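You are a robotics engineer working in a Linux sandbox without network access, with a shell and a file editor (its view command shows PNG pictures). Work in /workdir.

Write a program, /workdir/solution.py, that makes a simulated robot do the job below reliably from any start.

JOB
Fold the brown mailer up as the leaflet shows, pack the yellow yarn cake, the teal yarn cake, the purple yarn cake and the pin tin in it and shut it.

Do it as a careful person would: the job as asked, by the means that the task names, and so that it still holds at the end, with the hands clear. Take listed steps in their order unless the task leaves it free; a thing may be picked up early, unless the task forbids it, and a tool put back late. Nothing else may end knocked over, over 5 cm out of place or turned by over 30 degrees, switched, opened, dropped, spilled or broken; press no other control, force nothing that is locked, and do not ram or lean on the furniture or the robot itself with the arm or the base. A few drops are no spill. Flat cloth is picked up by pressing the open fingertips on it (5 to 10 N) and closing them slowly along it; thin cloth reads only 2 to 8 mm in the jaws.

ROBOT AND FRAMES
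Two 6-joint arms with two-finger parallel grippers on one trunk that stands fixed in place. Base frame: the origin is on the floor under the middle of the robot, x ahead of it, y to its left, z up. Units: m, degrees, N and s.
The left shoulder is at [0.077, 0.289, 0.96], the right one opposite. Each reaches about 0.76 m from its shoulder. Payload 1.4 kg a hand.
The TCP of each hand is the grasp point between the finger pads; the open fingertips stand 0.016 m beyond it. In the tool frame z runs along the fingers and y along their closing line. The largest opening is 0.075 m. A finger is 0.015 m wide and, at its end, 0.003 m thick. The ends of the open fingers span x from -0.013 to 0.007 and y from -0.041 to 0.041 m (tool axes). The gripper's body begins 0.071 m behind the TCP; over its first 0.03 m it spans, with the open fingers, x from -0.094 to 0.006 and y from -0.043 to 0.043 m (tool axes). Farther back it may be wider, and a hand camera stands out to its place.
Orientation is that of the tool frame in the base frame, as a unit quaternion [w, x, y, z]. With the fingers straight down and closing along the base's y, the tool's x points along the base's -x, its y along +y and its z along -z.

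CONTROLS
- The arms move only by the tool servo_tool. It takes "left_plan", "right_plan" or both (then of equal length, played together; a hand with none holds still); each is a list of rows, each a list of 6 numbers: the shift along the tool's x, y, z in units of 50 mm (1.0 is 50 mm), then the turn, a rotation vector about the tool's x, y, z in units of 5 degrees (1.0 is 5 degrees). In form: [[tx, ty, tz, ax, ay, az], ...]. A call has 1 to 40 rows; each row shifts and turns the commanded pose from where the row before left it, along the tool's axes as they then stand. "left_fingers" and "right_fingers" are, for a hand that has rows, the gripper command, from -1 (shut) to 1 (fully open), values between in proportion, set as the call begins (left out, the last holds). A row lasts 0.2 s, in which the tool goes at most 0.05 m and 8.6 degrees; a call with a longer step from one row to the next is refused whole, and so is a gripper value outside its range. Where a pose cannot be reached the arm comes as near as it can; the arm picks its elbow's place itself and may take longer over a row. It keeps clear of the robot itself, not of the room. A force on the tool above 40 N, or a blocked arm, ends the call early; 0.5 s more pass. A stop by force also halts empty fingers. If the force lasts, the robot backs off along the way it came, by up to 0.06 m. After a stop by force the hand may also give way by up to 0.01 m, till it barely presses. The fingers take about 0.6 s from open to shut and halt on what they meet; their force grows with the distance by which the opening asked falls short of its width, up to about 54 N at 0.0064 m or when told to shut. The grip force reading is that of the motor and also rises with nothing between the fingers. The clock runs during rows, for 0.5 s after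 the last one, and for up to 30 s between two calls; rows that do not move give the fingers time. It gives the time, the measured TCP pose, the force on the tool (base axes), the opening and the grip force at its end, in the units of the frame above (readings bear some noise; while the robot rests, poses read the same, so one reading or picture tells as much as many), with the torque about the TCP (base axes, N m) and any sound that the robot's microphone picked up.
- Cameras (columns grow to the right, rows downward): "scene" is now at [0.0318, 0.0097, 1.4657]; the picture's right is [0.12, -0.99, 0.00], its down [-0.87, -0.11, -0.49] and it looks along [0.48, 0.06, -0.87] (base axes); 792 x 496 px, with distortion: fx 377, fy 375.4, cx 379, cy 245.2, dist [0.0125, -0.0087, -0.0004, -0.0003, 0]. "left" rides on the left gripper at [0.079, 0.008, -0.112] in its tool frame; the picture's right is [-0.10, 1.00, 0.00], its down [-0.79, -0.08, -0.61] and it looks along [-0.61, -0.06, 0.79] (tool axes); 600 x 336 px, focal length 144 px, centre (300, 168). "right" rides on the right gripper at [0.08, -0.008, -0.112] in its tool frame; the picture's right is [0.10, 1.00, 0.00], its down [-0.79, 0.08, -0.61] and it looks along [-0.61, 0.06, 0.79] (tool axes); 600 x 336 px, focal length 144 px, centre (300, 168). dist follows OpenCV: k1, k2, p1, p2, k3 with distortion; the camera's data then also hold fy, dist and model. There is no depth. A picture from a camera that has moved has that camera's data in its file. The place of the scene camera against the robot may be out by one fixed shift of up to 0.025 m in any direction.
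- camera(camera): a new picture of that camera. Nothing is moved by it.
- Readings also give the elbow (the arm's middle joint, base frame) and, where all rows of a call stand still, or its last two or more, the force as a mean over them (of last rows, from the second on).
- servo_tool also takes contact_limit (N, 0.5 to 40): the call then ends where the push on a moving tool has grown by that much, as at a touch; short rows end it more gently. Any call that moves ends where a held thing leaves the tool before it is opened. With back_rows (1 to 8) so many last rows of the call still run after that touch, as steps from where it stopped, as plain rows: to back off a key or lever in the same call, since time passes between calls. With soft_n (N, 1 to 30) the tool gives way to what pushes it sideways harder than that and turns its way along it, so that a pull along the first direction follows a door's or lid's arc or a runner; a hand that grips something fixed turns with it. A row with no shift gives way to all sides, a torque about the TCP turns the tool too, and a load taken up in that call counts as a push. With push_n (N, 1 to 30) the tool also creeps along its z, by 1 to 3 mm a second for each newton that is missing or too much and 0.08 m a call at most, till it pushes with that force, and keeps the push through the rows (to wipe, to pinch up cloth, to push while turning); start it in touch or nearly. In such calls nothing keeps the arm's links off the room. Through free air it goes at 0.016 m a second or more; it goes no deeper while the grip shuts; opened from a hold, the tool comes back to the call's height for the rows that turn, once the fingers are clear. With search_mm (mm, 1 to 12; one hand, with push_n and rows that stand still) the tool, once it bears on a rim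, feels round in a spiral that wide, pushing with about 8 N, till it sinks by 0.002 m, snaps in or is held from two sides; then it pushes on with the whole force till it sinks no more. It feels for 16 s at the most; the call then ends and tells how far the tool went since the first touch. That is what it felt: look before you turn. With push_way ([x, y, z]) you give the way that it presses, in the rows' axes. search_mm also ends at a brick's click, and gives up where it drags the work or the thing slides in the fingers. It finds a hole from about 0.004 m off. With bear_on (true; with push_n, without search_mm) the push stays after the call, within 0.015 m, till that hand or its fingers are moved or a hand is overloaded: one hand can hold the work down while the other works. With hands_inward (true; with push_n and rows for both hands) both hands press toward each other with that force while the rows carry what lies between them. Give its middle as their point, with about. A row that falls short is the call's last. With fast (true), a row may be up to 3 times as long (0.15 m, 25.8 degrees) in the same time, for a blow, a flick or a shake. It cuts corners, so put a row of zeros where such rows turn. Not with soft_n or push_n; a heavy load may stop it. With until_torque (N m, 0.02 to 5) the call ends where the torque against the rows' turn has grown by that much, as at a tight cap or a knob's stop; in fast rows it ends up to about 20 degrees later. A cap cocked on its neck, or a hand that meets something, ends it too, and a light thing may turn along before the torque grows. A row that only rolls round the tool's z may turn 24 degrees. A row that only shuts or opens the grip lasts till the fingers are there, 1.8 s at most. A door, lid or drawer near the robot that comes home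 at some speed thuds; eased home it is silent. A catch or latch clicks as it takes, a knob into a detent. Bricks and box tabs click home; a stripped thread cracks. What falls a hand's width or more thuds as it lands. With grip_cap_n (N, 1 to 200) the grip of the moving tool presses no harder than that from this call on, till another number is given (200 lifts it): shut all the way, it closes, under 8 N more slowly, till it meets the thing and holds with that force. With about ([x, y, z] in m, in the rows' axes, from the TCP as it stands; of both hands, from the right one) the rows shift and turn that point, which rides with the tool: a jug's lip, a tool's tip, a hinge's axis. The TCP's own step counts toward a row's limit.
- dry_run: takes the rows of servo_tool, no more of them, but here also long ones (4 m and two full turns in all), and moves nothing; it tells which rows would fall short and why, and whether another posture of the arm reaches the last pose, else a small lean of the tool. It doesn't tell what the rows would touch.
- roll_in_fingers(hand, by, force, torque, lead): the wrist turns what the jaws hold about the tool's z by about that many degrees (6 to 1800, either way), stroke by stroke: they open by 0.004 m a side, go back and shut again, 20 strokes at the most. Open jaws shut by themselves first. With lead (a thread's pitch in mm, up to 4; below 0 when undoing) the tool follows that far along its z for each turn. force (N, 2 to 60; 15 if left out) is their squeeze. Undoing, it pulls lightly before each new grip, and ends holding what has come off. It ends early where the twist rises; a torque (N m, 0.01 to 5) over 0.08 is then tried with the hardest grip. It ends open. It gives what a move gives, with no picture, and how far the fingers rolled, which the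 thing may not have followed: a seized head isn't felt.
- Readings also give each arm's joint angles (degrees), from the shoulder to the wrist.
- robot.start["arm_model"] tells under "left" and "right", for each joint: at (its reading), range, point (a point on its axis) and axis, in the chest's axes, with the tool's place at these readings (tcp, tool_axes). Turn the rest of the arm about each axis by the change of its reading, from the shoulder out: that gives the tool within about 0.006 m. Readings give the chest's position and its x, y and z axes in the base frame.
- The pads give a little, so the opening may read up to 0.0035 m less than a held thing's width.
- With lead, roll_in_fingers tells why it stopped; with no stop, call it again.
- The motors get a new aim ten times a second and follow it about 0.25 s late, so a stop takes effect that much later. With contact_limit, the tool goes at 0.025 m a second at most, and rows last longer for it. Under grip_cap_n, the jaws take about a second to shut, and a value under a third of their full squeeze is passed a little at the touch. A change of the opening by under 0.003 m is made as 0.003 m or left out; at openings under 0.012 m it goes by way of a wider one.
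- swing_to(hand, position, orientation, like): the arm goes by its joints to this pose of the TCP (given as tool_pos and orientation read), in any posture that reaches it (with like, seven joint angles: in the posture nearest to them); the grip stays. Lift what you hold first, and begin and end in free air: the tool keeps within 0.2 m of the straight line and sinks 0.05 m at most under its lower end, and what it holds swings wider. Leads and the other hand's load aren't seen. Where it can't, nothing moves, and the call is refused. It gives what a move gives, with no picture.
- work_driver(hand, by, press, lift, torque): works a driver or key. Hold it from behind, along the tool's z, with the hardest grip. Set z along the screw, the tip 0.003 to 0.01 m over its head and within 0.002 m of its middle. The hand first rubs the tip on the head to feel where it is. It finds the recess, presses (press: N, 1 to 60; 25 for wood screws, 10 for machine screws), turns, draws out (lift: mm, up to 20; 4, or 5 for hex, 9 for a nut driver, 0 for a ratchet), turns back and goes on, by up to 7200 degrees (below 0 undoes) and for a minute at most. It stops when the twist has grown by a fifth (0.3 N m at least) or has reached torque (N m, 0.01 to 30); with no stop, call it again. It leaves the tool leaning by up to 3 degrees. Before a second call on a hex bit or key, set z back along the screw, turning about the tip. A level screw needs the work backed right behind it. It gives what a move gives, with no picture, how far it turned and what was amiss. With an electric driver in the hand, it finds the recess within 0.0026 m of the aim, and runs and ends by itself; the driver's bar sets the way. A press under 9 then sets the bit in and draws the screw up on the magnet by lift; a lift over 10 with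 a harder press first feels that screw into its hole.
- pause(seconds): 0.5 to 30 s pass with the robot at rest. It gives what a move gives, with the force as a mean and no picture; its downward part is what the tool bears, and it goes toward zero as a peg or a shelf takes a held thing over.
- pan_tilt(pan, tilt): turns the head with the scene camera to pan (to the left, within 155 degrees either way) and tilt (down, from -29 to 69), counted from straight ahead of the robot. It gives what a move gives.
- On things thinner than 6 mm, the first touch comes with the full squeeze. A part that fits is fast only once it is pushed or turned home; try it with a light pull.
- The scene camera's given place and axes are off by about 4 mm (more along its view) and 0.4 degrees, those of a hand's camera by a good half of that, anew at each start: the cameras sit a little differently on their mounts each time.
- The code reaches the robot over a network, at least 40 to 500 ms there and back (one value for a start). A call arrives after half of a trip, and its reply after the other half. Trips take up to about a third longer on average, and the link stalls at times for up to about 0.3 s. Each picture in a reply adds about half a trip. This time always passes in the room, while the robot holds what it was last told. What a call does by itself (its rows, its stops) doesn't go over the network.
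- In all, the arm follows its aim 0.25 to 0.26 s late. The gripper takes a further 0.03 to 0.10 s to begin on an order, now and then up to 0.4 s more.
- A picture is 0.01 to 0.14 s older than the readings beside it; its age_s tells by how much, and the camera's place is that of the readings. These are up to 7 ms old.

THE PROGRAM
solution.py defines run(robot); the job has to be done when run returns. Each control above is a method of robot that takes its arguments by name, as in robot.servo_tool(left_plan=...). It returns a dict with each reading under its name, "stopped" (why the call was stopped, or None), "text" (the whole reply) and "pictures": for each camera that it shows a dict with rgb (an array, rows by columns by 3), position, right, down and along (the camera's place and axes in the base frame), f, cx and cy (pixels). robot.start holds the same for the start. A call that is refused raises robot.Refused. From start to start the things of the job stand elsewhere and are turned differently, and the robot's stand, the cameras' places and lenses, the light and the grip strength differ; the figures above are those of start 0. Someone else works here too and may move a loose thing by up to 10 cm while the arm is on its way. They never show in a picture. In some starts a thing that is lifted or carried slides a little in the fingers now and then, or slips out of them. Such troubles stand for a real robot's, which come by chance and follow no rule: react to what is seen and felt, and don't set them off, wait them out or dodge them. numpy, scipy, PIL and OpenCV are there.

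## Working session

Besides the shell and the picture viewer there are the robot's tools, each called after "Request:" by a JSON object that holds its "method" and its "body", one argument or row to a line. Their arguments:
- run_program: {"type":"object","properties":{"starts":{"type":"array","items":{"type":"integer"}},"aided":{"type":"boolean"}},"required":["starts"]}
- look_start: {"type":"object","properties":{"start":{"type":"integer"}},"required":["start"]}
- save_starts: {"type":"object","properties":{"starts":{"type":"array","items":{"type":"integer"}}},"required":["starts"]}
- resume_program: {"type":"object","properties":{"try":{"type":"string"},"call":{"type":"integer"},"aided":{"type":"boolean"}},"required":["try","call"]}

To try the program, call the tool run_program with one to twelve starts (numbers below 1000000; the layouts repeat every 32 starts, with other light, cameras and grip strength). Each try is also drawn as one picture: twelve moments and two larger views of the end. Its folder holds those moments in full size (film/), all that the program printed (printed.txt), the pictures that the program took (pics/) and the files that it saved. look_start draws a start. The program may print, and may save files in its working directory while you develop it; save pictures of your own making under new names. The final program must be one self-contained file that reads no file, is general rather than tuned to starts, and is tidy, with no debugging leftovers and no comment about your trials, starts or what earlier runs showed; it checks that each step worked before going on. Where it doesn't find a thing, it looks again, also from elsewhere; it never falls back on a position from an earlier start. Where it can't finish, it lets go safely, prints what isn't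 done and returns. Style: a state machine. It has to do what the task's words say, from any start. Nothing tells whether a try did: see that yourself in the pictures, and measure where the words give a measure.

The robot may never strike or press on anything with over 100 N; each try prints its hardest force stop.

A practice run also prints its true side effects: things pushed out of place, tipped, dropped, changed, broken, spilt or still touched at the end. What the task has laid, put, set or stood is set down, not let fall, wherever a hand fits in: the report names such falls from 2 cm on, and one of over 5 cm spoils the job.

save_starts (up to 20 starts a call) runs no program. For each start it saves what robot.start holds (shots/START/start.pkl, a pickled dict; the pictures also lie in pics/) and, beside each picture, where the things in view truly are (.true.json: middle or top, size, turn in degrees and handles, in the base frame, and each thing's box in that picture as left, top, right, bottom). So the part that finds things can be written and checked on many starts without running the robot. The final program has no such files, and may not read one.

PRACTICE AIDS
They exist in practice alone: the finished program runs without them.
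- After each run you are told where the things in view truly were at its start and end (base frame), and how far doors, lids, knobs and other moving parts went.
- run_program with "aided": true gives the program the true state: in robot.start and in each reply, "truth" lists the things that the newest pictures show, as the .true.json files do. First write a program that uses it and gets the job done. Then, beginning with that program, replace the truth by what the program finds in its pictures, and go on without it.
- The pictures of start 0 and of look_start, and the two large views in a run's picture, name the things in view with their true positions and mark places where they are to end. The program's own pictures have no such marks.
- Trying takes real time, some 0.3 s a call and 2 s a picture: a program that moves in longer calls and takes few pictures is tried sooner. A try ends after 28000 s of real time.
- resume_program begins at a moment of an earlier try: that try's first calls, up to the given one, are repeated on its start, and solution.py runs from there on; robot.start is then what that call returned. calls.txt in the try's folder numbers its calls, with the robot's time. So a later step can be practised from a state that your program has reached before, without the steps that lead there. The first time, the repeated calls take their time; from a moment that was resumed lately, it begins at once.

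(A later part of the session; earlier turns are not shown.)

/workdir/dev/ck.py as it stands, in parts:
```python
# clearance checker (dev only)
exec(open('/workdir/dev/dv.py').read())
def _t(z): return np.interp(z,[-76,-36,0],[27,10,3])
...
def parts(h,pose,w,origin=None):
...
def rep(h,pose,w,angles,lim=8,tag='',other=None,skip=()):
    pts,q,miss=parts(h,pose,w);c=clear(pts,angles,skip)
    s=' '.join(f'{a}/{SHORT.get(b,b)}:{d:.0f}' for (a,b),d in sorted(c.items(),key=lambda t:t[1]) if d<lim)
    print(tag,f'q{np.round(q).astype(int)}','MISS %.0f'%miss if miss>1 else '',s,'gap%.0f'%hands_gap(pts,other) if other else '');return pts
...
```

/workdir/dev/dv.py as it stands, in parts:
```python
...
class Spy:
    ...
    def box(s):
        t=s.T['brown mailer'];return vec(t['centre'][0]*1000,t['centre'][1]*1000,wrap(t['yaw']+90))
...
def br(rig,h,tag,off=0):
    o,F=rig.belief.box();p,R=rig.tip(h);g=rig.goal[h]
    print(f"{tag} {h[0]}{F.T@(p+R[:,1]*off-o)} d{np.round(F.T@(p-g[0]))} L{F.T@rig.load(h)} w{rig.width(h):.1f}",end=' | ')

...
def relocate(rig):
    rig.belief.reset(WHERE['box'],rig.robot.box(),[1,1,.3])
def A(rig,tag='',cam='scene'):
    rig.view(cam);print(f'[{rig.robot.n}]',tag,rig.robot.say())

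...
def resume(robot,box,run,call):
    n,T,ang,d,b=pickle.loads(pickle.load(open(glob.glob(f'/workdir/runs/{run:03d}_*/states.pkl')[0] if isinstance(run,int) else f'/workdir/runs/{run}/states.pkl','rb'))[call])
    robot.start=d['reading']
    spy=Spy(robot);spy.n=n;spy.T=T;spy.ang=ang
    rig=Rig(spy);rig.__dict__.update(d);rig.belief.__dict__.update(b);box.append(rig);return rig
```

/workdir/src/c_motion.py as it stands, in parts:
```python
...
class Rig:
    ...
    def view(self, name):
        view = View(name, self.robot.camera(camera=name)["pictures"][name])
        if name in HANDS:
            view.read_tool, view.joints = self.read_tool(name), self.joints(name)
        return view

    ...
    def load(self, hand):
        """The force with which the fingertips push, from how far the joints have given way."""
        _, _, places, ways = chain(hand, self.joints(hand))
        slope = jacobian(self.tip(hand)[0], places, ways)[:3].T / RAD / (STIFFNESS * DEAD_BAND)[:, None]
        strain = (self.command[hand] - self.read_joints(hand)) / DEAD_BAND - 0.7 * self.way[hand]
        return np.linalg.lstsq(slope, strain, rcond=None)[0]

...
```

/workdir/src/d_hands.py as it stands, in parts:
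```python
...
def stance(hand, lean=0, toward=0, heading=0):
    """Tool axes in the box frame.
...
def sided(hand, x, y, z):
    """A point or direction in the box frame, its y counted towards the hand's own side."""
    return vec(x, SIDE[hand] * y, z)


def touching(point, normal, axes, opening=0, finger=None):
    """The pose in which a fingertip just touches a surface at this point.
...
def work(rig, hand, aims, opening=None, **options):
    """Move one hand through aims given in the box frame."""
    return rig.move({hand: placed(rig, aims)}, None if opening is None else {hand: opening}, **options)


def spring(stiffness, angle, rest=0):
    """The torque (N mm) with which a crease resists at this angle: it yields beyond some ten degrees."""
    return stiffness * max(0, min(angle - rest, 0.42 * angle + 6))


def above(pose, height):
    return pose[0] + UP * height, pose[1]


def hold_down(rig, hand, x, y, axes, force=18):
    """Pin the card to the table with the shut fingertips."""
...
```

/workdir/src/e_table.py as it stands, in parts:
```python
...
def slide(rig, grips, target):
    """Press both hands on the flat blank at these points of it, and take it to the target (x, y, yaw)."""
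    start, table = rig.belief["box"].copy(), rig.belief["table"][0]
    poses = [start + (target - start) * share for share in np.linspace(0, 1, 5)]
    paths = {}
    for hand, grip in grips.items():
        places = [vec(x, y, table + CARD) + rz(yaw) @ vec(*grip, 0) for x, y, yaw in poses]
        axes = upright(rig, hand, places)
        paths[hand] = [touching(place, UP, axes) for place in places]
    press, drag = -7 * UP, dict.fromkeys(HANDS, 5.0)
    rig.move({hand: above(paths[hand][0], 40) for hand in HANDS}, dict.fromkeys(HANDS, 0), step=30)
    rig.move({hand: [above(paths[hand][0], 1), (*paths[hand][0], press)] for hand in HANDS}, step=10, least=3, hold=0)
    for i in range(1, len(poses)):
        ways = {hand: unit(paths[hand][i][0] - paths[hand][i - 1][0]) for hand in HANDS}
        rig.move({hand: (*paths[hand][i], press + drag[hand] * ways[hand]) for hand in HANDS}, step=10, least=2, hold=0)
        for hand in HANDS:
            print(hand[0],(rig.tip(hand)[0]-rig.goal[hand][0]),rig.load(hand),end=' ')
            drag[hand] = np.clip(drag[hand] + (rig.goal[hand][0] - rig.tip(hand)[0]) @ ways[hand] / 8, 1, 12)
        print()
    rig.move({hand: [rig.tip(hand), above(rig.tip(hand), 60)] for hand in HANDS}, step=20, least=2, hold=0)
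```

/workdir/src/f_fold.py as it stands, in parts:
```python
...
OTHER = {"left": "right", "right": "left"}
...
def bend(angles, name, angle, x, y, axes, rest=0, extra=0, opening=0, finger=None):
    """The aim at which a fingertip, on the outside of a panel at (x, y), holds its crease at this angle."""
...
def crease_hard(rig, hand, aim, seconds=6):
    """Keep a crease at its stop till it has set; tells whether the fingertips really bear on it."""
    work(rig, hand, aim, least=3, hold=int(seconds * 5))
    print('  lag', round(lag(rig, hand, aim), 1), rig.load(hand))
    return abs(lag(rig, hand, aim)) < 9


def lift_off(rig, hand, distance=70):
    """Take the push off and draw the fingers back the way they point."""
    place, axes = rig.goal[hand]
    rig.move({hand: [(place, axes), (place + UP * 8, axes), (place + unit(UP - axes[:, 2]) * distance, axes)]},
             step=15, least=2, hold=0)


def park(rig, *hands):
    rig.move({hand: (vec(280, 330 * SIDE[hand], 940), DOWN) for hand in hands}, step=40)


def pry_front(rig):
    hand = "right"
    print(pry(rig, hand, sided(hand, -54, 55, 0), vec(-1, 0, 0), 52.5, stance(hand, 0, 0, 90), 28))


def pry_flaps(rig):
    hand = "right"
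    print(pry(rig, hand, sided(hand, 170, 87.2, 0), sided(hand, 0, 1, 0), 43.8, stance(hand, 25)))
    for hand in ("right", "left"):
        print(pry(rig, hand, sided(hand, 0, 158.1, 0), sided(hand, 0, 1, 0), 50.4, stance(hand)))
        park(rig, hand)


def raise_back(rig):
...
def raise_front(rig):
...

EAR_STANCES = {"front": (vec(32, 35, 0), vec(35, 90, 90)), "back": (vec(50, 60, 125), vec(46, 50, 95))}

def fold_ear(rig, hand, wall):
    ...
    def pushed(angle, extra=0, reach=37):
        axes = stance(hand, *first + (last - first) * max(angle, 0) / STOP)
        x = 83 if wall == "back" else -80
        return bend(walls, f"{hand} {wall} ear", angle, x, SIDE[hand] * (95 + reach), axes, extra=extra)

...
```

Request:
{"method": "resume_program", "body": {
  "try": "runs/034_start12",
  "call": 113,
  "aided": true
}}

```text
start 12: the program ran to its end; ended at 239 s after 16 calls; force stops 0; side effects: none; picture: runs/036_start12/film.png
truly, at the start (base frame, m): brown mailer middle [0.384, -0.015, 0.721], turned -78.0 degrees; yellow yarn cake middle [0.503, -0.303, 0.734], turned 29.0 degrees; brown mailer inside top [0.388, -0.015, 0.723], turned -78.0 degrees; teal yarn cake middle [0.309, -0.266, 0.734], turned -35.0 degrees; purple yarn cake middle [0.41, 0.251, 0.734], turned -152.0 degrees; pin tin middle [0.492, 0.182, 0.73], turned 15.0 degrees; brown mailer right front ear middle [0.33, -0.147, 0.721], turned to -0.0 degrees (shut 90.0, open 0.0); brown mailer right wall top middle [0.415, -0.167, 0.721], turned to 0.0 degrees (shut 90.0, open 0.0); brown mailer right inner wall middle [0.421, -0.196, 0.721], turned to 0.0 degrees (shut 90.0, open 0.0); brown mailer right outer wall middle [0.409, -0.138, 0.721],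 turned to -0.0 degrees (shut 90.0, open 0.0); brown mailer right back ear middle [0.485, -0.116, 0.721], turned to 0.0 degrees (shut 90.0, open 0.0); brown mailer front wall middle [0.305, -0.031, 0.721], turned to 0.0 degrees (shut 90.0, open 0.0); brown mailer back wall middle [0.463, 0.001, 0.721], turned to -0.0 degrees (shut 90.0, open 0.0); brown mailer right lid wing middle [0.562, -0.087, 0.721], turned to 0.0 degrees (shut 90.0, open 0.0); brown mailer lid middle [0.54, 0.016, 0.721], turned to -0.0 degrees (shut 90.0, open 0.0); brown mailer left front ear middle [0.283, 0.085, 0.721], turned to -0.0 degrees (shut 90.0, open 0.0)
truly, at the end (base frame, m): brown mailer middle [0.397, -0.021, 0.722], turned -88.0 degrees; yellow yarn cake middle [0.47, -0.289, 0.734], turned 30.0 degrees; brown mailer inside top [0.401, -0.021, 0.723], turned -88.0 degrees; teal yarn cake middle [0.284, -0.328, 0.734], turned -35.0 degrees; purple yarn cake middle [0.301, 0.33, 0.734], turned -152.0 degrees; pin tin middle [0.401, 0.39, 0.73], turned 14.0 degrees; brown mailer front wall middle [0.317, -0.024, 0.725], turned to 7.8 degrees (shut 90.0, open 0.0); brown mailer right front ear middle [0.323, -0.142, 0.725], turned to 0.0 degrees (shut 90.0, open 0.0); brown mailer right outer wall middle [0.402, -0.146, 0.722], turned to 0.0 degrees (shut 90.0, open 0.0); brown mailer right wall top middle [0.403, -0.175, 0.722], turned to 0.1 degrees (shut 90.0, open 0.0); brown mailer right inner wall middle [0.404, -0.205, 0.722], turned to -0.0 degrees (shut 90.0, open 0.0); brown mailer right back ear middle [0.481, -0.136, 0.722], turned to 0.0 degrees (shut 90.0, open 0.0); brown mailer back wall middle [0.478, -0.018, 0.722], turned to 0.0 degrees (shut 90.0, open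 0.0); brown mailer left front ear middle [0.314, 0.095, 0.725], turned to 0.0 degrees (shut 90.0, open 0.0); brown mailer left outer wall middle [0.393, 0.104, 0.722], turned to 0.0 degrees (shut 90.0, open 0.0); brown mailer left wall top middle [0.392, 0.134, 0.722], turned to 0.1 degrees (shut 90.0, open 0.0)
truly, parts that move: brown mailer right front ear turns from 90 (shut) to 0 (open) degrees: -0 at the start, -0 to -0 on the way, 0 at the end; brown mailer right wall top turns from 90 (shut) to 0 (open) degrees: 0 at the start, 0 to 0.1 on the way, 0.1 at the end; brown mailer right inner wall turns from 90 (shut) to 0 (open) degrees: 0 at the start, 0 to 0 on the way, -0 at the end; brown mailer right outer wall turns from 90 (shut) to 0 (open) degrees: -0 at the start, -0 to -0 on the way, 0 at the end; brown mailer right back ear turns from 90 (shut) to 0 (open) degrees: 0 at the start, 0 to 0 on the way, 0 at the end; brown mailer front wall turns from 90 (shut) to 0 (open) degrees: 0 at the start, 0 to 7.8 on the way, 7.8 at the end; brown mailer back wall turns from 90 (shut) to 0 (open) degrees: -0 at the start, -0 to -0 on the way, 0 at the end; brown mailer right lid wing turns from 90 (shut) to 0 (open) degrees: 0 at the start, 0 to 0 on the way, 0 at the end
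[114]  r p[-78.7 -56.8  28.3] d[-1.4 -1.8 -3.2] r[-1.  0.  0.] F[-3. -4.  1.] w72.4 e[ 0.3  0.8 -0.7 -0.9  0.5 -0.9]
     0.0 [402. -21.   3.]
[116]  r p[-79.6 -55.2   3.7] d[-2.4 -0.2 -2.8] r[-0.  1.  0.] F[2. 1. 1.] w72.4 e[-0.   0.9  1.  -1.  -0.7 -0.6]
     0.0 [402. -21.   3.]
[118]  r p[-81.6 -55.9  -0.6] d[-4.4 -0.9 -2.1] r[-0.  1.  0.] F[-1.  0. 10.] w72.4 e[-0.4  2.   1.4 -1.8 -1.3  0.1]
     0.0 [402. -21.   3.]
[120]  r p[-79.2 -55.7  -0.2] d[-2.5 -0.7 -1.7] r[-0.  1. -0.] F[2. 3. 3.] w59.8 e[-0.3 -0.4  1.5 -1.5  0.1  0.9]
     -0.0 [401. -21.   2.]
[122]  r p[-81.4 -54.9  -3. ] d[-4.7  0.1 -4.5] r[0. 1. 0.] F[ 1.  1. 21.] w59.8 e[-0.4  5.1  2.9 -1.1 -5.1  1.1]
     0.0 [401. -21.   2.]
[124]  r p[-81.5 -54.9  -2.2] d[-4.8  0.1 -3.7] r[ 0.  1. -0.] F[ 0.  3. 13.] w58.1 e[-0.5  2.3  2.5 -1.  -3.2  0.5]
     0.0 [401. -21.   2.]
[126]  r p[-65.4 -53.2   5.5] d[  7.8   1.8 -12.9] r[ 1. -1.  1.] F[-1. -1. 16.] w25.5 e[-0.2  4.6  1.4 -6.3 -1.7 -1.9]
     7.8 [398. -21.   2.]
[128]  r p[-70.1 -55.   49. ] d[ 3.2 -0.   2. ] r[ 0. -0. -0.] F[-1. -2. -1.] w29.7 e[ 0.3 -1.3 -0.5  0.7  0.6  0.9]
     7.8 [397. -21.   2.]
25.5
END call 129
```

```bash
cd /workdir; python3 dev/mont.py -1 4 1.6 180,90,420,260 right
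```

```text
/workdir/runs/036_start12 (1536, 544) 8
```

View /workdir/dev/m.png

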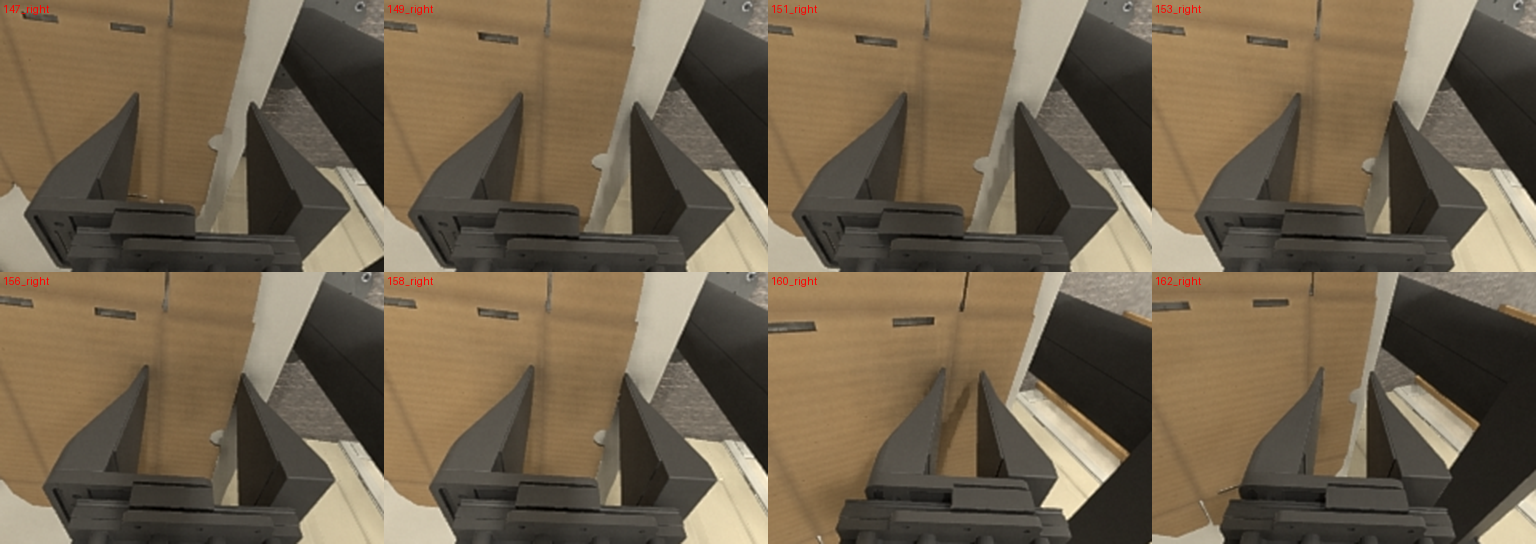

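```bash
cd /workdir; cat > solution.py <<'EOF'
exec(open('/workdir/dev/dv.py').read())
def S(rig,hand):
    br(rig,hand,'');rig.view(hand);print('    ',rig.robot.fresh.get('front'),rig.robot.box())
@dev
def run(robot,box):
    rig=resume(robot,box,34,113)
    hand='right';fw=vec(1,0,0);sc=stance(hand,28,0,90);w=24
    def edge(a,push,down=0,gap=0):
        d=ry(a)@-fw;p=vec(-54,-62,1.5)+d*(52.5+gap)
        n=ry(a)@UP
        return p+sc[:,1]*np.sign(sc[:,1]@fw)*w/2,sc,-d*push+n*spring(3.1,a)/52.5-UP*down
    hold_down(rig, "left", 8, 70, stance("left", 42, 90, 90))
    work(rig,hand,above(edge(0,0,0,8),30),w,step=30)
    work(rig,hand,[above(edge(0,0,0,8),4),edge(0,0,3,8)],step=8);S(rig,hand)
    work(rig,hand,[edge(0,2,2),edge(0,6,1)],step=4,least=3);S(rig,hand)
    for a in(5,12,22,35):
        work(rig,hand,edge(a,6),step=4);S(rig,hand)
    work(rig,hand,edge(35,0),step=4,least=3);S(rig,hand)
    work(rig,hand,edge(20,0,0,15)[:2],step=8);S(rig,hand)
EOF
```

```text
(no output)
```

Request:
{"method": "resume_program", "body": {
  "try": "runs/034_start12",
  "call": 113,
  "aided": true
}}

```text
start 12: the program ran to its end; ended at 247 s after 20 calls; force stops 0; side effects: yarn box is still touched; picture: runs/037_start12/film.png
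truly, at the start (base frame, m): brown mailer middle [0.384, -0.015, 0.721], turned -78.0 degrees; yellow yarn cake middle [0.503, -0.303, 0.734], turned 29.0 degrees; brown mailer inside top [0.388, -0.015, 0.723], turned -78.0 degrees; teal yarn cake middle [0.309, -0.266, 0.734], turned -35.0 degrees; purple yarn cake middle [0.41, 0.251, 0.734], turned -152.0 degrees; pin tin middle [0.492, 0.182, 0.73], turned 15.0 degrees; brown mailer right front ear middle [0.33, -0.147, 0.721], turned to -0.0 degrees (shut 90.0, open 0.0); brown mailer right wall top middle [0.415, -0.167, 0.721], turned to 0.0 degrees (shut 90.0, open 0.0); brown mailer right inner wall middle [0.421, -0.196, 0.721], turned to 0.0 degrees (shut 90.0, open 0.0); brown mailer right outer wall middle [0.409, -0.138, 0.721], turned to -0.0 degrees (shut 90.0, open 0.0); brown mailer right back ear middle [0.485, -0.116, 0.721], turned to 0.0 degrees (shut 90.0, open 0.0); brown mailer front wall middle [0.305, -0.031, 0.721], turned to 0.0 degrees (shut 90.0, open 0.0); brown mailer back wall middle [0.463, 0.001, 0.721], turned to -0.0 degrees (shut 90.0, open 0.0); brown mailer right lid wing middle [0.562, -0.087, 0.721], turned to 0.0 degrees (shut 90.0, open 0.0); brown mailer lid middle [0.54, 0.016, 0.721], turned to -0.0 degrees (shut 90.0, open 0.0); brown mailer left front ear middle [0.283, 0.085, 0.721], turned to -0.0 degrees (shut 90.0, open 0.0)
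truly, at the end (base frame, m): brown mailer middle [0.402, -0.021, 0.721], turned -87.0 degrees; yellow yarn cake middle [0.47, -0.289, 0.734], turned 30.0 degrees; brown mailer inside top [0.406, -0.021, 0.723], turned -87.0 degrees; teal yarn cake middle [0.284, -0.328, 0.734], turned -35.0 degrees; purple yarn cake middle [0.301, 0.33, 0.734], turned -152.0 degrees; pin tin middle [0.401, 0.39, 0.73], turned 14.0 degrees; brown mailer left outer wall middle [0.397, 0.104, 0.721], turned to 0.0 degrees (shut 90.0, open 0.0); brown mailer right front ear middle [0.329, -0.143, 0.722], turned to 0.0 degrees (shut 90.0, open 0.0); brown mailer left wall top middle [0.395, 0.134, 0.722], turned to 0.1 degrees (shut 90.0, open 0.0); brown mailer left back ear middle [0.476, 0.101, 0.722], turned to 0.0 degrees (shut 90.0, open 0.0); brown mailer front wall middle [0.322, -0.025, 0.722], turned to 0.0 degrees (shut 90.0, open 0.0); brown mailer left front ear middle [0.318, 0.094, 0.722], turned to 0.0 degrees (shut 90.0, open 0.0); brown mailer left inner wall middle [0.394, 0.163, 0.722], turned to -0.0 degrees (shut 90.0, open 0.0); brown mailer back wall middle [0.483, -0.017, 0.721], turned to 0.0 degrees (shut 90.0, open 0.0); brown mailer right outer wall middle [0.408, -0.146, 0.721], turned to -0.0 degrees (shut 90.0, open 0.0); brown mailer right wall top middle [0.41, -0.176, 0.722], turned to 0.1 degrees (shut 90.0, open 0.0)
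truly, parts that move: brown mailer right front ear turns from 90 (shut) to 0 (open) degrees: -0 at the start, -0 to -0 on the way, 0 at the end; brown mailer right wall top turns from 90 (shut) to 0 (open) degrees: 0 at the start, 0 to 0.1 on the way, 0.1 at the end; brown mailer right inner wall turns from 90 (shut) to 0 (open) degrees: 0 at the start, 0 to 0 on the way, -0 at the end; brown mailer right outer wall turns from 90 (shut) to 0 (open) degrees: -0 at the start, -0 to -0 on the way, -0 at the end; brown mailer right back ear turns from 90 (shut) to 0 (open) degrees: 0 at the start, 0 to 0 on the way, 0 at the end; brown mailer front wall turns from 90 (shut) to 0 (open) degrees: 0 at the start, 0 to 0 on the way, 0 at the end; brown mailer back wall turns from 90 (shut) to 0 (open) degrees: -0 at the start, -0 to -0 on the way, 0 at the end; brown mailer right lid wing turns from 90 (shut) to 0 (open) degrees: 0 at the start, 0 to 0 on the way, 0 at the end
 r[-109.3  -68.2    4.8] d[-5. -6. -2.] L[ 1.9  0.6 -5.3] w23.8 |      0.0 [402. -21.   3.]
 r[-72.7 -50.7  20.7] d[23. 11. 14.] L[ 1.9 -0.2 -1.3] w24.1 |      0.0 [402. -21.   3.]
 r[-70.8 -47.8  27.2] d[25. 14. 16.] L[ 0.3 -0.5  0.1] w24.1 |      0.0 [402. -21.   3.]
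 r[-70.3 -49.   32.3] d[24. 13. 14.] L[ 0.3 -0.5 -0.7] w24.1 |      0.0 [402. -21.   3.]
 r[-72.9 -52.3  36.8] d[19. 10. 10.] L[ 2.  -0.7 -2.8] w24.1 |      0.0 [402. -21.   3.]
 r[-67.6 -51.4  46.8] d[19. 11. 10.] L[ 1.4 -0.5 -2. ] w24.1 |      0.0 [402. -21.   3.]
 r[-81.  -57.8  41.2] d[5. 4. 4.] L[-0.5 -0.1  0.7] w24.1 |      0.0 [402. -21.   3.]
 r[-110.8  -66.3   24.6] d[-4. -4. -6.] L[-0.4  0.5  1.2] w24.1 |      0.0 [402. -21.   3.]
END call 133
```

```bash
cd /workdir; python3 dev/mont.py -1 4 1.4 200,90,400,240 right
```

```text
/workdir/runs/037_start12 (1120, 420) 8
```

View /workdir/dev/m.png

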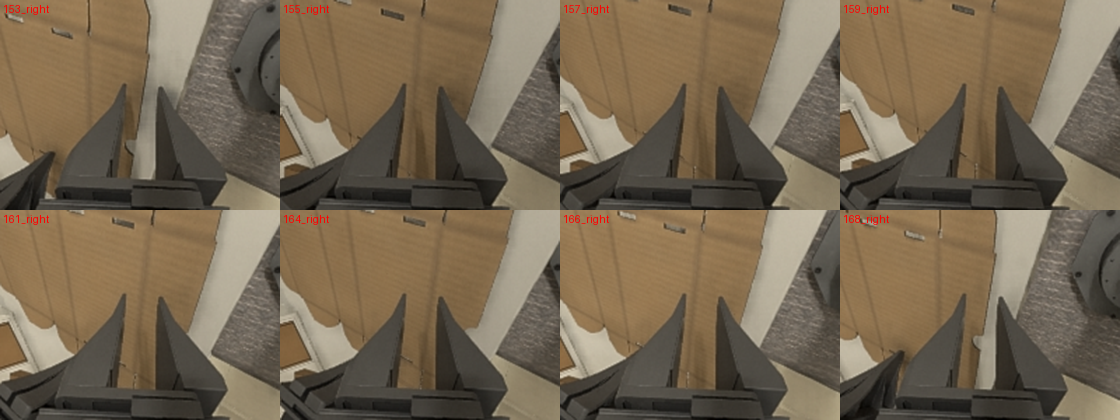

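```bash
cd /workdir; python3 - <<'EOF'
s=open('solution.py').read()
s=s.replace("work(rig,hand,[edge(0,2,2),edge(0,6,1)],step=4,least=3);S(rig,hand)","work(rig,hand,edge(0,3,5,-7),step=4,least=3);S(rig,hand)\n    work(rig,hand,edge(0,6,4,-5),step=4,least=3);S(rig,hand)")
s=s.replace("for a in(5,12,22,35)","for a in(0,10,22,35)")
open('solution.py','w').write(s)
EOF
```

```text
(no output)
```

Request:
{"method": "resume_program", "body": {
  "try": "runs/034_start12",
  "call": 113,
  "aided": true
}}

```text
start 12: the program ran to its end; ended at 249 s after 22 calls; force stops 0; side effects: yarn box is still touched; picture: runs/038_start12/film.png
truly, at the start (base frame, m): brown mailer middle [0.384, -0.015, 0.721], turned -78.0 degrees; yellow yarn cake middle [0.503, -0.303, 0.734], turned 29.0 degrees; brown mailer inside top [0.388, -0.015, 0.723], turned -78.0 degrees; teal yarn cake middle [0.309, -0.266, 0.734], turned -35.0 degrees; purple yarn cake middle [0.41, 0.251, 0.734], turned -152.0 degrees; pin tin middle [0.492, 0.182, 0.73], turned 15.0 degrees; brown mailer right front ear middle [0.33, -0.147, 0.721], turned to -0.0 degrees (shut 90.0, open 0.0); brown mailer right wall top middle [0.415, -0.167, 0.721], turned to 0.0 degrees (shut 90.0, open 0.0); brown mailer right inner wall middle [0.421, -0.196, 0.721], turned to 0.0 degrees (shut 90.0, open 0.0); brown mailer right outer wall middle [0.409, -0.138, 0.721], turned to -0.0 degrees (shut 90.0, open 0.0); brown mailer right back ear middle [0.485, -0.116, 0.721], turned to 0.0 degrees (shut 90.0, open 0.0); brown mailer front wall middle [0.305, -0.031, 0.721], turned to 0.0 degrees (shut 90.0, open 0.0); brown mailer back wall middle [0.463, 0.001, 0.721], turned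 to -0.0 degrees (shut 90.0, open 0.0); brown mailer right lid wing middle [0.562, -0.087, 0.721], turned to 0.0 degrees (shut 90.0, open 0.0); brown mailer lid middle [0.54, 0.016, 0.721], turned to -0.0 degrees (shut 90.0, open 0.0); brown mailer left front ear middle [0.283, 0.085, 0.721], turned to -0.0 degrees (shut 90.0, open 0.0)
truly, at the end (base frame, m): brown mailer middle [0.402, -0.021, 0.721], turned -87.0 degrees; yellow yarn cake middle [0.47, -0.289, 0.734], turned 30.0 degrees; brown mailer inside top [0.406, -0.021, 0.723], turned -87.0 degrees; teal yarn cake middle [0.284, -0.328, 0.734], turned -35.0 degrees; purple yarn cake middle [0.301, 0.33, 0.734], turned -152.0 degrees; pin tin middle [0.401, 0.39, 0.73], turned 14.0 degrees; brown mailer left outer wall middle [0.397, 0.104, 0.721], turned to 0.0 degrees (shut 90.0, open 0.0); brown mailer left wall top middle [0.395, 0.134, 0.722], turned to 0.1 degrees (shut 90.0, open 0.0); brown mailer right front ear middle [0.329, -0.143, 0.722], turned to 0.0 degrees (shut 90.0, open 0.0); brown mailer left back ear middle [0.476, 0.101, 0.722], turned to 0.0 degrees (shut 90.0, open 0.0); brown mailer front wall middle [0.322, -0.025, 0.722], turned to 0.0 degrees (shut 90.0, open 0.0); brown mailer left front ear middle [0.318, 0.094, 0.722], turned to 0.0 degrees (shut 90.0, open 0.0); brown mailer left inner wall middle [0.394, 0.163, 0.722], turned to -0.0 degrees (shut 90.0, open 0.0); brown mailer back wall middle [0.483, -0.017, 0.721], turned to 0.0 degrees (shut 90.0, open 0.0); brown mailer right outer wall middle [0.408, -0.146, 0.721], turned to -0.0 degrees (shut 90.0, open 0.0); brown mailer right wall top middle [0.409, -0.176, 0.722], turned to 0.1 degrees (shut 90.0, open 0.0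)
truly, parts that move: brown mailer right front ear turns from 90 (shut) to 0 (open) degrees: -0 at the start, -0 to -0 on the way, 0 at the end; brown mailer right wall top turns from 90 (shut) to 0 (open) degrees: 0 at the start, 0 to 0.1 on the way, 0.1 at the end; brown mailer right inner wall turns from 90 (shut) to 0 (open) degrees: 0 at the start, 0 to 0 on the way, -0 at the end; brown mailer right outer wall turns from 90 (shut) to 0 (open) degrees: -0 at the start, -0 to -0 on the way, -0 at the end; brown mailer right back ear turns from 90 (shut) to 0 (open) degrees: 0 at the start, 0 to 0 on the way, 0 at the end; brown mailer front wall turns from 90 (shut) to 0 (open) degrees: 0 at the start, 0 to 0 on the way, 0 at the end; brown mailer back wall turns from 90 (shut) to 0 (open) degrees: -0 at the start, -0 to -0 on the way, 0 at the end; brown mailer right lid wing turns from 90 (shut) to 0 (open) degrees: 0 at the start, 0 to 0 on the way, 0 at the end
 r[-109.2  -68.1    5. ] d[-5. -6. -2.] L[ 1.9  0.6 -5.4] w23.8 |      0.0 [402. -21.   3.]
 r[-106.4  -70.     4.5] d[-18.  -8.  -3.] L[ 11.3  -1.  -15.1] w24.1 |      0.0 [402. -21.   3.]
 r[-71.2 -53.   17.5] d[20.  9. 10.] L[-0.1  0.2  1.1] w24.1 |      0.0 [402. -21.   3.]
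 r[-69.  -51.4  23.4] d[27. 11. 16.] L[-1.3  0.4  2.7] w24.1 |      0.0 [402. -21.   3.]
 r[-69.3 -50.6  31.5] d[26. 11. 15.] L[-0.3 -0.2 -0.3] w24.1 |      0.0 [402. -21.   3.]
 r[-72.3 -53.   37.6] d[20.  9. 11.] L[ 1.6 -0.5 -2.1] w24.1 |      0.0 [402. -21.   3.]
 r[-67.5 -51.6  46.4] d[19. 10.  9.] L[ 1.8 -0.5 -2.7] w24.1 |      0.0 [402. -21.   3.]
 r[-82.1 -58.3  39.8] d[4. 4. 3.] L[-0.3 -0.4  0. ] w24.1 |      0.0 [402. -21.   3.]
 r[-109.7  -63.3   28.4] d[-3. -1. -2.] L[ 0.6  0.1 -0.8] w24.1 |      0.0 [402. -21.   3.]
END call 135
```

```bash
cd /workdir; cat > /tmp/c.py <<'EOF'
exec(open('/workdir/dev/ck.py').read())
ORIGIN=vec(400,-22,720)
base={'front':82,'back':78,'right inner':15,'left inner':15,'right wing':15}
for hand in HANDS:
  o=OTHER[hand]
  oth=parts(o,touching(sided(o,5,55,3),UP,stance(o,30,90,90)),0)[0]
  for wall,first,last,x in(('front',(38,60,90),(48,100,90),-76),('back',(52,70,115),(46,50,85),78)):
    for a in(-25,0,30,60,90,120):
        ax=stance(hand,*(vec(*first)+(vec(*last)-first)*max(a,0)/120));n=f'{hand} {wall} ear'
        aim=bend(base,n,a,x,SIDE[hand]*(95+37),ax)
        rep(hand,aim[:2],0,{**base,n:max(a,0)},15,f'{hand} {wall} {a}',oth,skip=(('tip',n),))
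  sc=stance(hand,30,0,90)
  oth=parts(o,touching(sided(o,8,70,3),UP,stance(o,42,90,90)),0)[0]
  for a in(12,45,90,140):
    rep(hand,bend({}, "front", a, -54 - 43, SIDE[hand]*62, sc,opening=24, finger=-vec(1,0,0))[:2],24,{**base,'front':a},15,f'front {a}',oth)
EOF
python3 /tmp/c.py
```

```text
left front -25 q[ 34  21 153 -29  74 -51]   gap104
left front 0 q[ 31  22 150 -26  72 -54]  fing/Lfe:0 gap107
left front 30 q[ 25  24 144 -19  62 -58]  fing/Lfe:2 gap113
left front 60 q[ 21  28 134  -8  54 -60]  fing/Lfe:4 gap109
left front 90 q[ 21  34 123   3  48 -61]  fing/Lfe:4 gap98
left front 120 q[ 22  39 113  15  43 -63]  fing/Lfe:7 gap80
left back -25 q[ 14  41 124 -21  49 -87]  fing/Lbe:0 body/Lw:9 fing/Lw:14 gap122
left back 0 q[ 14  39 127 -22  49 -87]  fing/Lbe:0 gap128
left back 30 q[ 17  35 134 -28  55 -78]  fing/Lbe:0 gap123
left back 60 q[ 22  33 138 -33  62 -67]  fing/Lbe:3 gap105
left back 90 q[ 28  32 138 -34  70 -57]  fing/Lbe:6 gap77
left back 120 q[ 32  33 134 -32  77 -47]  fing/Lbe:9 body/Lfe:13 gap46
front 12 q[ 62  37 121   6 116 -32]  tip/front:0 fing/front:7 gap49
front 45 q[ 60  34 120  10 116 -33]  tip/front:0 fing/front:6 gap34
front 90 q[ 56  34 116  13 115 -38]  tip/front:0 fing/front:10 gap20
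front 140 q[ 52  39 111  11 113 -42]  tip/front:0 gap16
right front -25 q[ 25  19 157 -28  69 -59]   gap104
right front 0 q[ 21  19 154 -25  67 -62]  fing/Rfe:0 gap107
right front 30 q[ 16  22 146 -15  58 -67]  fing/Rfe:2 gap113
right front 60 q[ 13  27 136  -3  51 -69]  fing/Rfe:4 gap109
right front 90 q[ 14  33 125   9  46 -71]  fing/Rfe:4 gap98
right front 120 q[ 15  38 115  21  42 -72]  fing/Rfe:7 gap80
right back -25 q[  7  40 125 -15  46 -95]  fing/Rbe:0 body/Rw:2 fing/Rw:9 gap122
right back 0 q[  7  38 128 -16  45 -96]  fing/Rbe:0 gap128
right back 30 q[  9  34 135 -23  50 -86]  fing/Rbe:0 gap123
right back 60 q[ 14  31 140 -30  57 -74]  fing/Rbe:3 gap105
right back 90 q[ 20  29 142 -33  65 -63]  fing/Rbe:6 gap77
right back 120 q[ 25  30 139 -33  73 -53]  fing/Rbe:9 body/Rfe:13 gap46
front 12 q[ 58  32 132  -1 115 -36]  tip/front:0 fing/front:7 gap49
front 45 q[ 56  29 130   3 115 -38]  tip/front:0 fing/front:6 gap34
front 90 q[ 52  28 126   6 113 -42]  tip/front:0 fing/front:10 gap20
front 140 q[ 47  34 121   4 112 -47]  tip/front:0 gap16
```

```bash
cd /workdir; cat > /tmp/c.py <<'EOF'
exec(open('/workdir/dev/ck.py').read())
ORIGIN=vec(400,-22,720)
base={'front':82,'back':78,'right inner':15,'left inner':15,'right wing':15}
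for hand in HANDS:
  o=OTHER[hand]
  oth=parts(o,touching(sided(o,5,55,3),UP,stance(o,30,90,90)),0)[0]
  for wall,first,last,x in(('back',(56,100,10),(50,60,-30),80),('back',(56,100,10),(50,60,10),80)):
    for a in(-25,0,30,60,90,120):
        ax=stance(hand,*(vec(*first)+(vec(*last)-first)*np.clip(a/90,0,1)));n=f'{hand} {wall} ear'
        aim=bend(base,n,a,x,SIDE[hand]*(95+38),ax)
        rep(hand,aim[:2],0,{**base,n:max(a,0)},20,f'{hand} {wall} {a}',oth,skip=(('tip',n),))
EOF
python3 /tmp/c.py
```

```text
left back -25 q[ 6 75 55 56 34 -7]  fing/Lbe:14 gap164
left back 0 q[ 6 71 63 53 34 -8]  fing/Lbe:2 gap166
left back 30 q[ 5 55 95 18 37 15]  fing/Lbe:4 body/Li:18 gap161
left back 60 q[  8  45 117 -10  44  36]  fing/Lbe:7 gap148
left back 90 q[ 13  41 130 -29  56  56]  fing/Lbe:10 gap128
left back 120 q[ 17  42 128 -30  58  59]  body/Lw:6 fing/Lbe:12 fing/Lw:14 gap105
left back -25 q[ 6 75 55 56 34 -7]  fing/Lbe:14 gap164
left back 0 q[ 6 71 63 53 34 -8]  fing/Lbe:2 gap166
left back 30 q[ 6 53 96 18 37  3]  fing/Lbe:4 body/Li:19 gap161
left back 60 q[ 10  43 117 -10  45  13]  fing/Lbe:7 body/Lw:12 fing/Lw:18 gap147
left back 90 q[ 17  37 129 -27  58  19]  fing/Lbe:9 body/Lw:11 fing/Lw:13 gap120
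left back 120 q[ 20  38 127 -27  60  21]  fing/Lw:0 body/Lw:2 fing/Lbe:8 gap102
right back -25 q[  1  77  51  65  35 -15]  fing/Rbe:14 gap164
right back 0 q[  0  73  59  62  35 -17]  fing/Rbe:2 gap166
right back 30 q[-1 56 92 28 36  5]  fing/Rbe:4 body/Ri:18 gap161
right back 60 q[  1  45 115  -2  41  27]  fing/Rbe:7 gap148
right back 90 q[  6  40 130 -25  52  48]  fing/Rbe:10 gap128
right back 120 q[ 10  41 129 -27  54  52]  body/Rw:2 fing/Rw:10 fing/Rbe:12 gap105
right back -25 q[  1  77  51  65  35 -15]  fing/Rbe:14 gap164
right back 0 q[  0  73  59  62  35 -17]  fing/Rbe:2 gap166
right back 30 q[ 0 54 93 27 36 -7]  fing/Rbe:4 body/Ri:20 gap161
right back 60 q[  3  42 117  -2  42   4]  fing/Rbe:7 body/Rw:12 fing/Rw:19 gap147
right back 90 q[ 10  35 131 -23  54  12]  fing/Rw:1 body/Rw:4 fing/Rbe:9 gap120
right back 120 q[ 13  36 129 -25  56  15]  fing/Rw:0 body/Rw:0 fing/Rbe:8 gap102
```

```bash
cd /workdir; python3 - <<'EOF'
s=open('src/f_fold.py').read()
a=s.index('EAR_STANCES')
s=s[:a]+'''EAR_STANCES = {"front": (vec(38, 55, 90), vec(48, 100, 90)), "back": (vec(56, 100, 10), vec(53, 55, -35))}


def fold_ear(rig, hand, wall, walls, last_angle=125):
    first, last = EAR_STANCES[wall]

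    def pushed(angle, reach=38):
        axes = stance(hand, *first + (last - first) * np.clip(angle / 90, 0, 1))
        x = 80 if wall == "back" else -77
        return bend(walls, f"{hand} {wall} ear", angle, x, SIDE[hand] * (95 + reach), axes)

    start = pushed(-28)
    work(rig, hand, [(start[0] - start[1][:, 2] * 50, start[1]), start], 0, step=25)
    work(rig, hand, [pushed(angle) for angle in (0, 30, 60, 90, last_angle)], step=8)
    crease_hard(rig, hand, pushed(last_angle), 4)
    work(rig, hand, [pushed(100)[:2], pushed(55)[:2]], step=12)
    lift_off(rig, hand)
'''
s=s.replace('''    print(pry(rig, hand, sided(hand, -54, 55, 0), vec(-1, 0, 0), 52.5, stance(hand, 0, 0, 90), 28))
''','''    for _ in range(2):
        print(pry(rig, hand, sided(hand, -54, 55, 0), vec(-1, 0, 0), 52.5, stance(hand, 12, 90, 90), 30))
        A(rig, 'pry', hand)
''')
open('src/f_fold.py','w').write(s)
s=open('src/e_table.py').read()
s=s.replace("            print(hand[0],(rig.tip(hand)[0]-rig.goal[hand][0]),rig.load(hand),end=' ')\n","").replace("        print()\n","")
open('src/e_table.py','w').write(s)
EOF
cat > solution.py <<'EOF'
exec(open('/workdir/dev/dv.py').read())
@dev
def run(robot,box):
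    rig=resume(robot,box,34,113)
    pry_front(rig);A(rig,'pried');relocate(rig)
    pry_flaps(rig);A(rig,'pried');relocate(rig)
    raise_back(rig);A(rig,'back');relocate(rig)
    raise_front(rig);A(rig,'front');relocate(rig)
    for h in('right','left'):
        hold_down(rig,OTHER[h],5,55,stance(OTHER[h],30,90,90))
        for w in('back','front'):
            fold_ear(rig,h,w,{'front':82,'back':78});A(rig,h+w,h)
        lift_off(rig,OTHER[h]);park(rig,*HANDS);A(rig,h);relocate(rig)
EOF
```

```text
(no output)
```

Request:
{"method": "resume_program", "body": {
  "try": "runs/034_start12",
  "call": 113,
  "aided": true
}}

```text
start 12: the program crashed; ended at 426 s after 77 calls; force stops 0; side effects: yarn box is still touched; picture: runs/039_start12/film.png
truly, at the start (base frame, m): brown mailer middle [0.384, -0.015, 0.721], turned -78.0 degrees; yellow yarn cake middle [0.503, -0.303, 0.734], turned 29.0 degrees; brown mailer inside top [0.388, -0.015, 0.723], turned -78.0 degrees; teal yarn cake middle [0.309, -0.266, 0.734], turned -35.0 degrees; purple yarn cake middle [0.41, 0.251, 0.734], turned -152.0 degrees; pin tin middle [0.492, 0.182, 0.73], turned 15.0 degrees; brown mailer right front ear middle [0.33, -0.147, 0.721], turned to -0.0 degrees (shut 90.0, open 0.0); brown mailer right wall top middle [0.415, -0.167, 0.721], turned to 0.0 degrees (shut 90.0, open 0.0); brown mailer right inner wall middle [0.421, -0.196, 0.721], turned to 0.0 degrees (shut 90.0, open 0.0); brown mailer right outer wall middle [0.409, -0.138, 0.721], turned to -0.0 degrees (shut 90.0, open 0.0); brown mailer right back ear middle [0.485, -0.116, 0.721], turned to 0.0 degrees (shut 90.0, open 0.0); brown mailer front wall middle [0.305, -0.031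, 0.721], turned to 0.0 degrees (shut 90.0, open 0.0); brown mailer back wall middle [0.463, 0.001, 0.721], turned to -0.0 degrees (shut 90.0, open 0.0); brown mailer right lid wing middle [0.562, -0.087, 0.721], turned to 0.0 degrees (shut 90.0, open 0.0); brown mailer lid middle [0.54, 0.016, 0.721], turned to -0.0 degrees (shut 90.0, open 0.0); brown mailer left front ear middle [0.283, 0.085, 0.721], turned to -0.0 degrees (shut 90.0, open 0.0)
truly, at the end (base frame, m): brown mailer middle [0.433, -0.014, 0.721], turned -69.0 degrees; yellow yarn cake middle [0.47, -0.289, 0.734], turned 30.0 degrees; brown mailer inside top [0.437, -0.012, 0.723], turned -69.0 degrees; teal yarn cake middle [0.284, -0.328, 0.734], turned -35.0 degrees; purple yarn cake middle [0.301, 0.33, 0.734], turned -152.0 degrees; pin tin middle [0.401, 0.39, 0.73], turned 14.0 degrees; brown mailer left outer wall middle [0.388, 0.103, 0.722], turned to 0.7 degrees (shut 90.0, open 0.0); brown mailer left back ear middle [0.446, 0.118, 0.746], turned to -0.8 degrees (shut 90.0, open 0.0); brown mailer back wall middle [0.488, 0.007, 0.748], turned to 78.5 degrees (shut 90.0, open 0.0); brown mailer left wall top middle [0.377, 0.131, 0.722], turned to 0.8 degrees (shut 90.0, open 0.0); brown mailer left front ear middle [0.317, 0.068, 0.727], turned to 0.0 degrees (shut 90.0, open 0.0); brown mailer front wall middle [0.359, -0.042, 0.728], turned to 13.4 degrees (shut 90.0, open 0.0); brown mailer left lid wing middle [0.465, 0.112, 0.826], turned to 0.0 degrees (shut 90.0, open 0.0); brown mailer left inner wall middle [0.367, 0.157, 0.729], turned to 13.9 degrees (shut 90.0, open 0.0); brown mailer lid middle [0.503, 0.013, 0.825], turned to -0.5 degrees (shut 90.0, open 0.0); brown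 mailer right outer wall middle [0.478, -0.131, 0.722], turned to 0.0 degrees (shut 90.0, open 0.0)
truly, parts that move: brown mailer right front ear turns from 90 (shut) to 0 (open) degrees: -0 at the start, -0 to -0 on the way, 0 at the end; brown mailer right wall top turns from 90 (shut) to 0 (open) degrees: 0 at the start, -0.4 to 0.4 on the way, -0.4 at the end; brown mailer right inner wall turns from 90 (shut) to 0 (open) degrees: 0 at the start, 0 to 38.9 on the way, 15.5 at the end; brown mailer right outer wall turns from 90 (shut) to 0 (open) degrees: -0 at the start, -0 to 0.3 on the way, 0 at the end; brown mailer right back ear turns from 90 (shut) to 0 (open) degrees: 0 at the start, -10 to 0.1 on the way, -0.8 at the end; brown mailer front wall turns from 90 (shut) to 0 (open) degrees: 0 at the start, 0 to 17.8 on the way, 13.4 at the end; brown mailer back wall turns from 90 (shut) to 0 (open) degrees: -0 at the start, -0.1 to 139.5 on the way, 78.5 at the end; brown mailer right lid wing turns from 90 (shut) to 0 (open) degrees: 0 at the start, 0 to 39 on the way, 17.5 at the end
0.0
[122] pry box[397. -21.   2.] z2 t0 
25.2
[131] pry box[397. -20.   2.] z2 t0 front:11
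[132] pried box[397. -20.   2.] z2 t0 front:11
40.300000000000004
45.1
52.2
[159] pried box[396. -18.   2.] z2 t0 Lr:1 Li:14 Ri:16
  lag 10.471320358279945 [-2.6  3.8 -0.7]
  lag -3.6 [-5.8  0.6 -5.3]
[175] back box[398. -18.   2.] z1 t0 Lr:1 Li:14 Ri:16 Rw:18
  lag 0.0 [ 4.5  2.1 -0.6]
[187] front box[433. -14.  21.] z1 t0 Lo:1 Lr:1 Li:14 Lbe:-1 Ri:16
Traceback (most recent call last):
  File "<string>", line 98, in run
  File "solution.py", line 12, in run
    fold_ear(rig,h,w,{'front':82,'back':78});A(rig,h+w,h)
    ~~~~~~~~^^^^^^^^^^^^^^^^^^^^^^^^^^^^^^^^
  File "/workdir/src/f_fold.py", line 122, in fold_ear
    work(rig, hand, [(start[0] - start[1][:, 2] * 50, start[1]), start], 0, step=25)
    ~~~~^^^^^^^^^^^^^^^^^^^^^^^^^^^^^^^^^^^^^^^^^^^^^^^^^^^^^^^^^^^^^^^^^^^^^^^^^^^^
  File "/workdir/src/d_hands.py", line 44, in work
    return rig.move({hand: placed(rig, aims)}, None if opening is None else {hand: opening}, **options)
           ~~~~~~~~^^^^^^^^^^^^^^^^^^^^^^^^^^^^^^^^^^^^^^^^^^^^^^^^^^^^^^^^^^^^^^^^^^^^^^^^^^^^^^^^^^^^
  File "<string>", line 92, in g
  File "/workdir/src/c_motion.py", line 118, in move
    commands = {hand: self.lead(hand, rows[hand]) for hand in aims}
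                      ~~~~~~~~~^^^^^^^^^^^^^^^^^^
  File "/workdir/src/c_motion.py", line 94, in lead
    raise Failure(f"the {hand} hand cannot reach {np.round(pose[0])}")
<run_path>.Failure: the right hand cannot reach [ 484. -197.  823.]
```

```bash
cd /workdir; sed -n 176,188p runs/039_start12/calls.txt; cat > solution.py <<'EOF'
exec(open('/workdir/dev/dv.py').read())
_w=work
def work(rig,hand,aims,*a,**k):
    if hand=='left': return _w(rig,hand,aims,*a,**k)
    for aim in (aims if isinstance(aims,list) else [aims]):
        r=_w(rig,hand,aim,*a,**k);br(rig,hand,'');rig.view(hand);print('    ',rig.robot.fresh.get('front'),rig.robot.box())
        if len(glob.glob('/tmp/xx*'))>5: pass
@dev
def run(robot,box):
    rig=resume(robot,box,39,175)
    raise_front(rig)
EOF
```

```text
176 380.5 s servo_tool
177 382.1 s servo_tool
178 384.2 s servo_tool
179 388.2 s servo_tool
180 391.2 s servo_tool
181 396.9 s servo_tool
182 404.4 s servo_tool
183 406.8 s servo_tool
184 409.4 s servo_tool
185 412.6 s servo_tool
186 417.3 s servo_tool
187 417.6 s camera
188 421.8 s servo_tool
```

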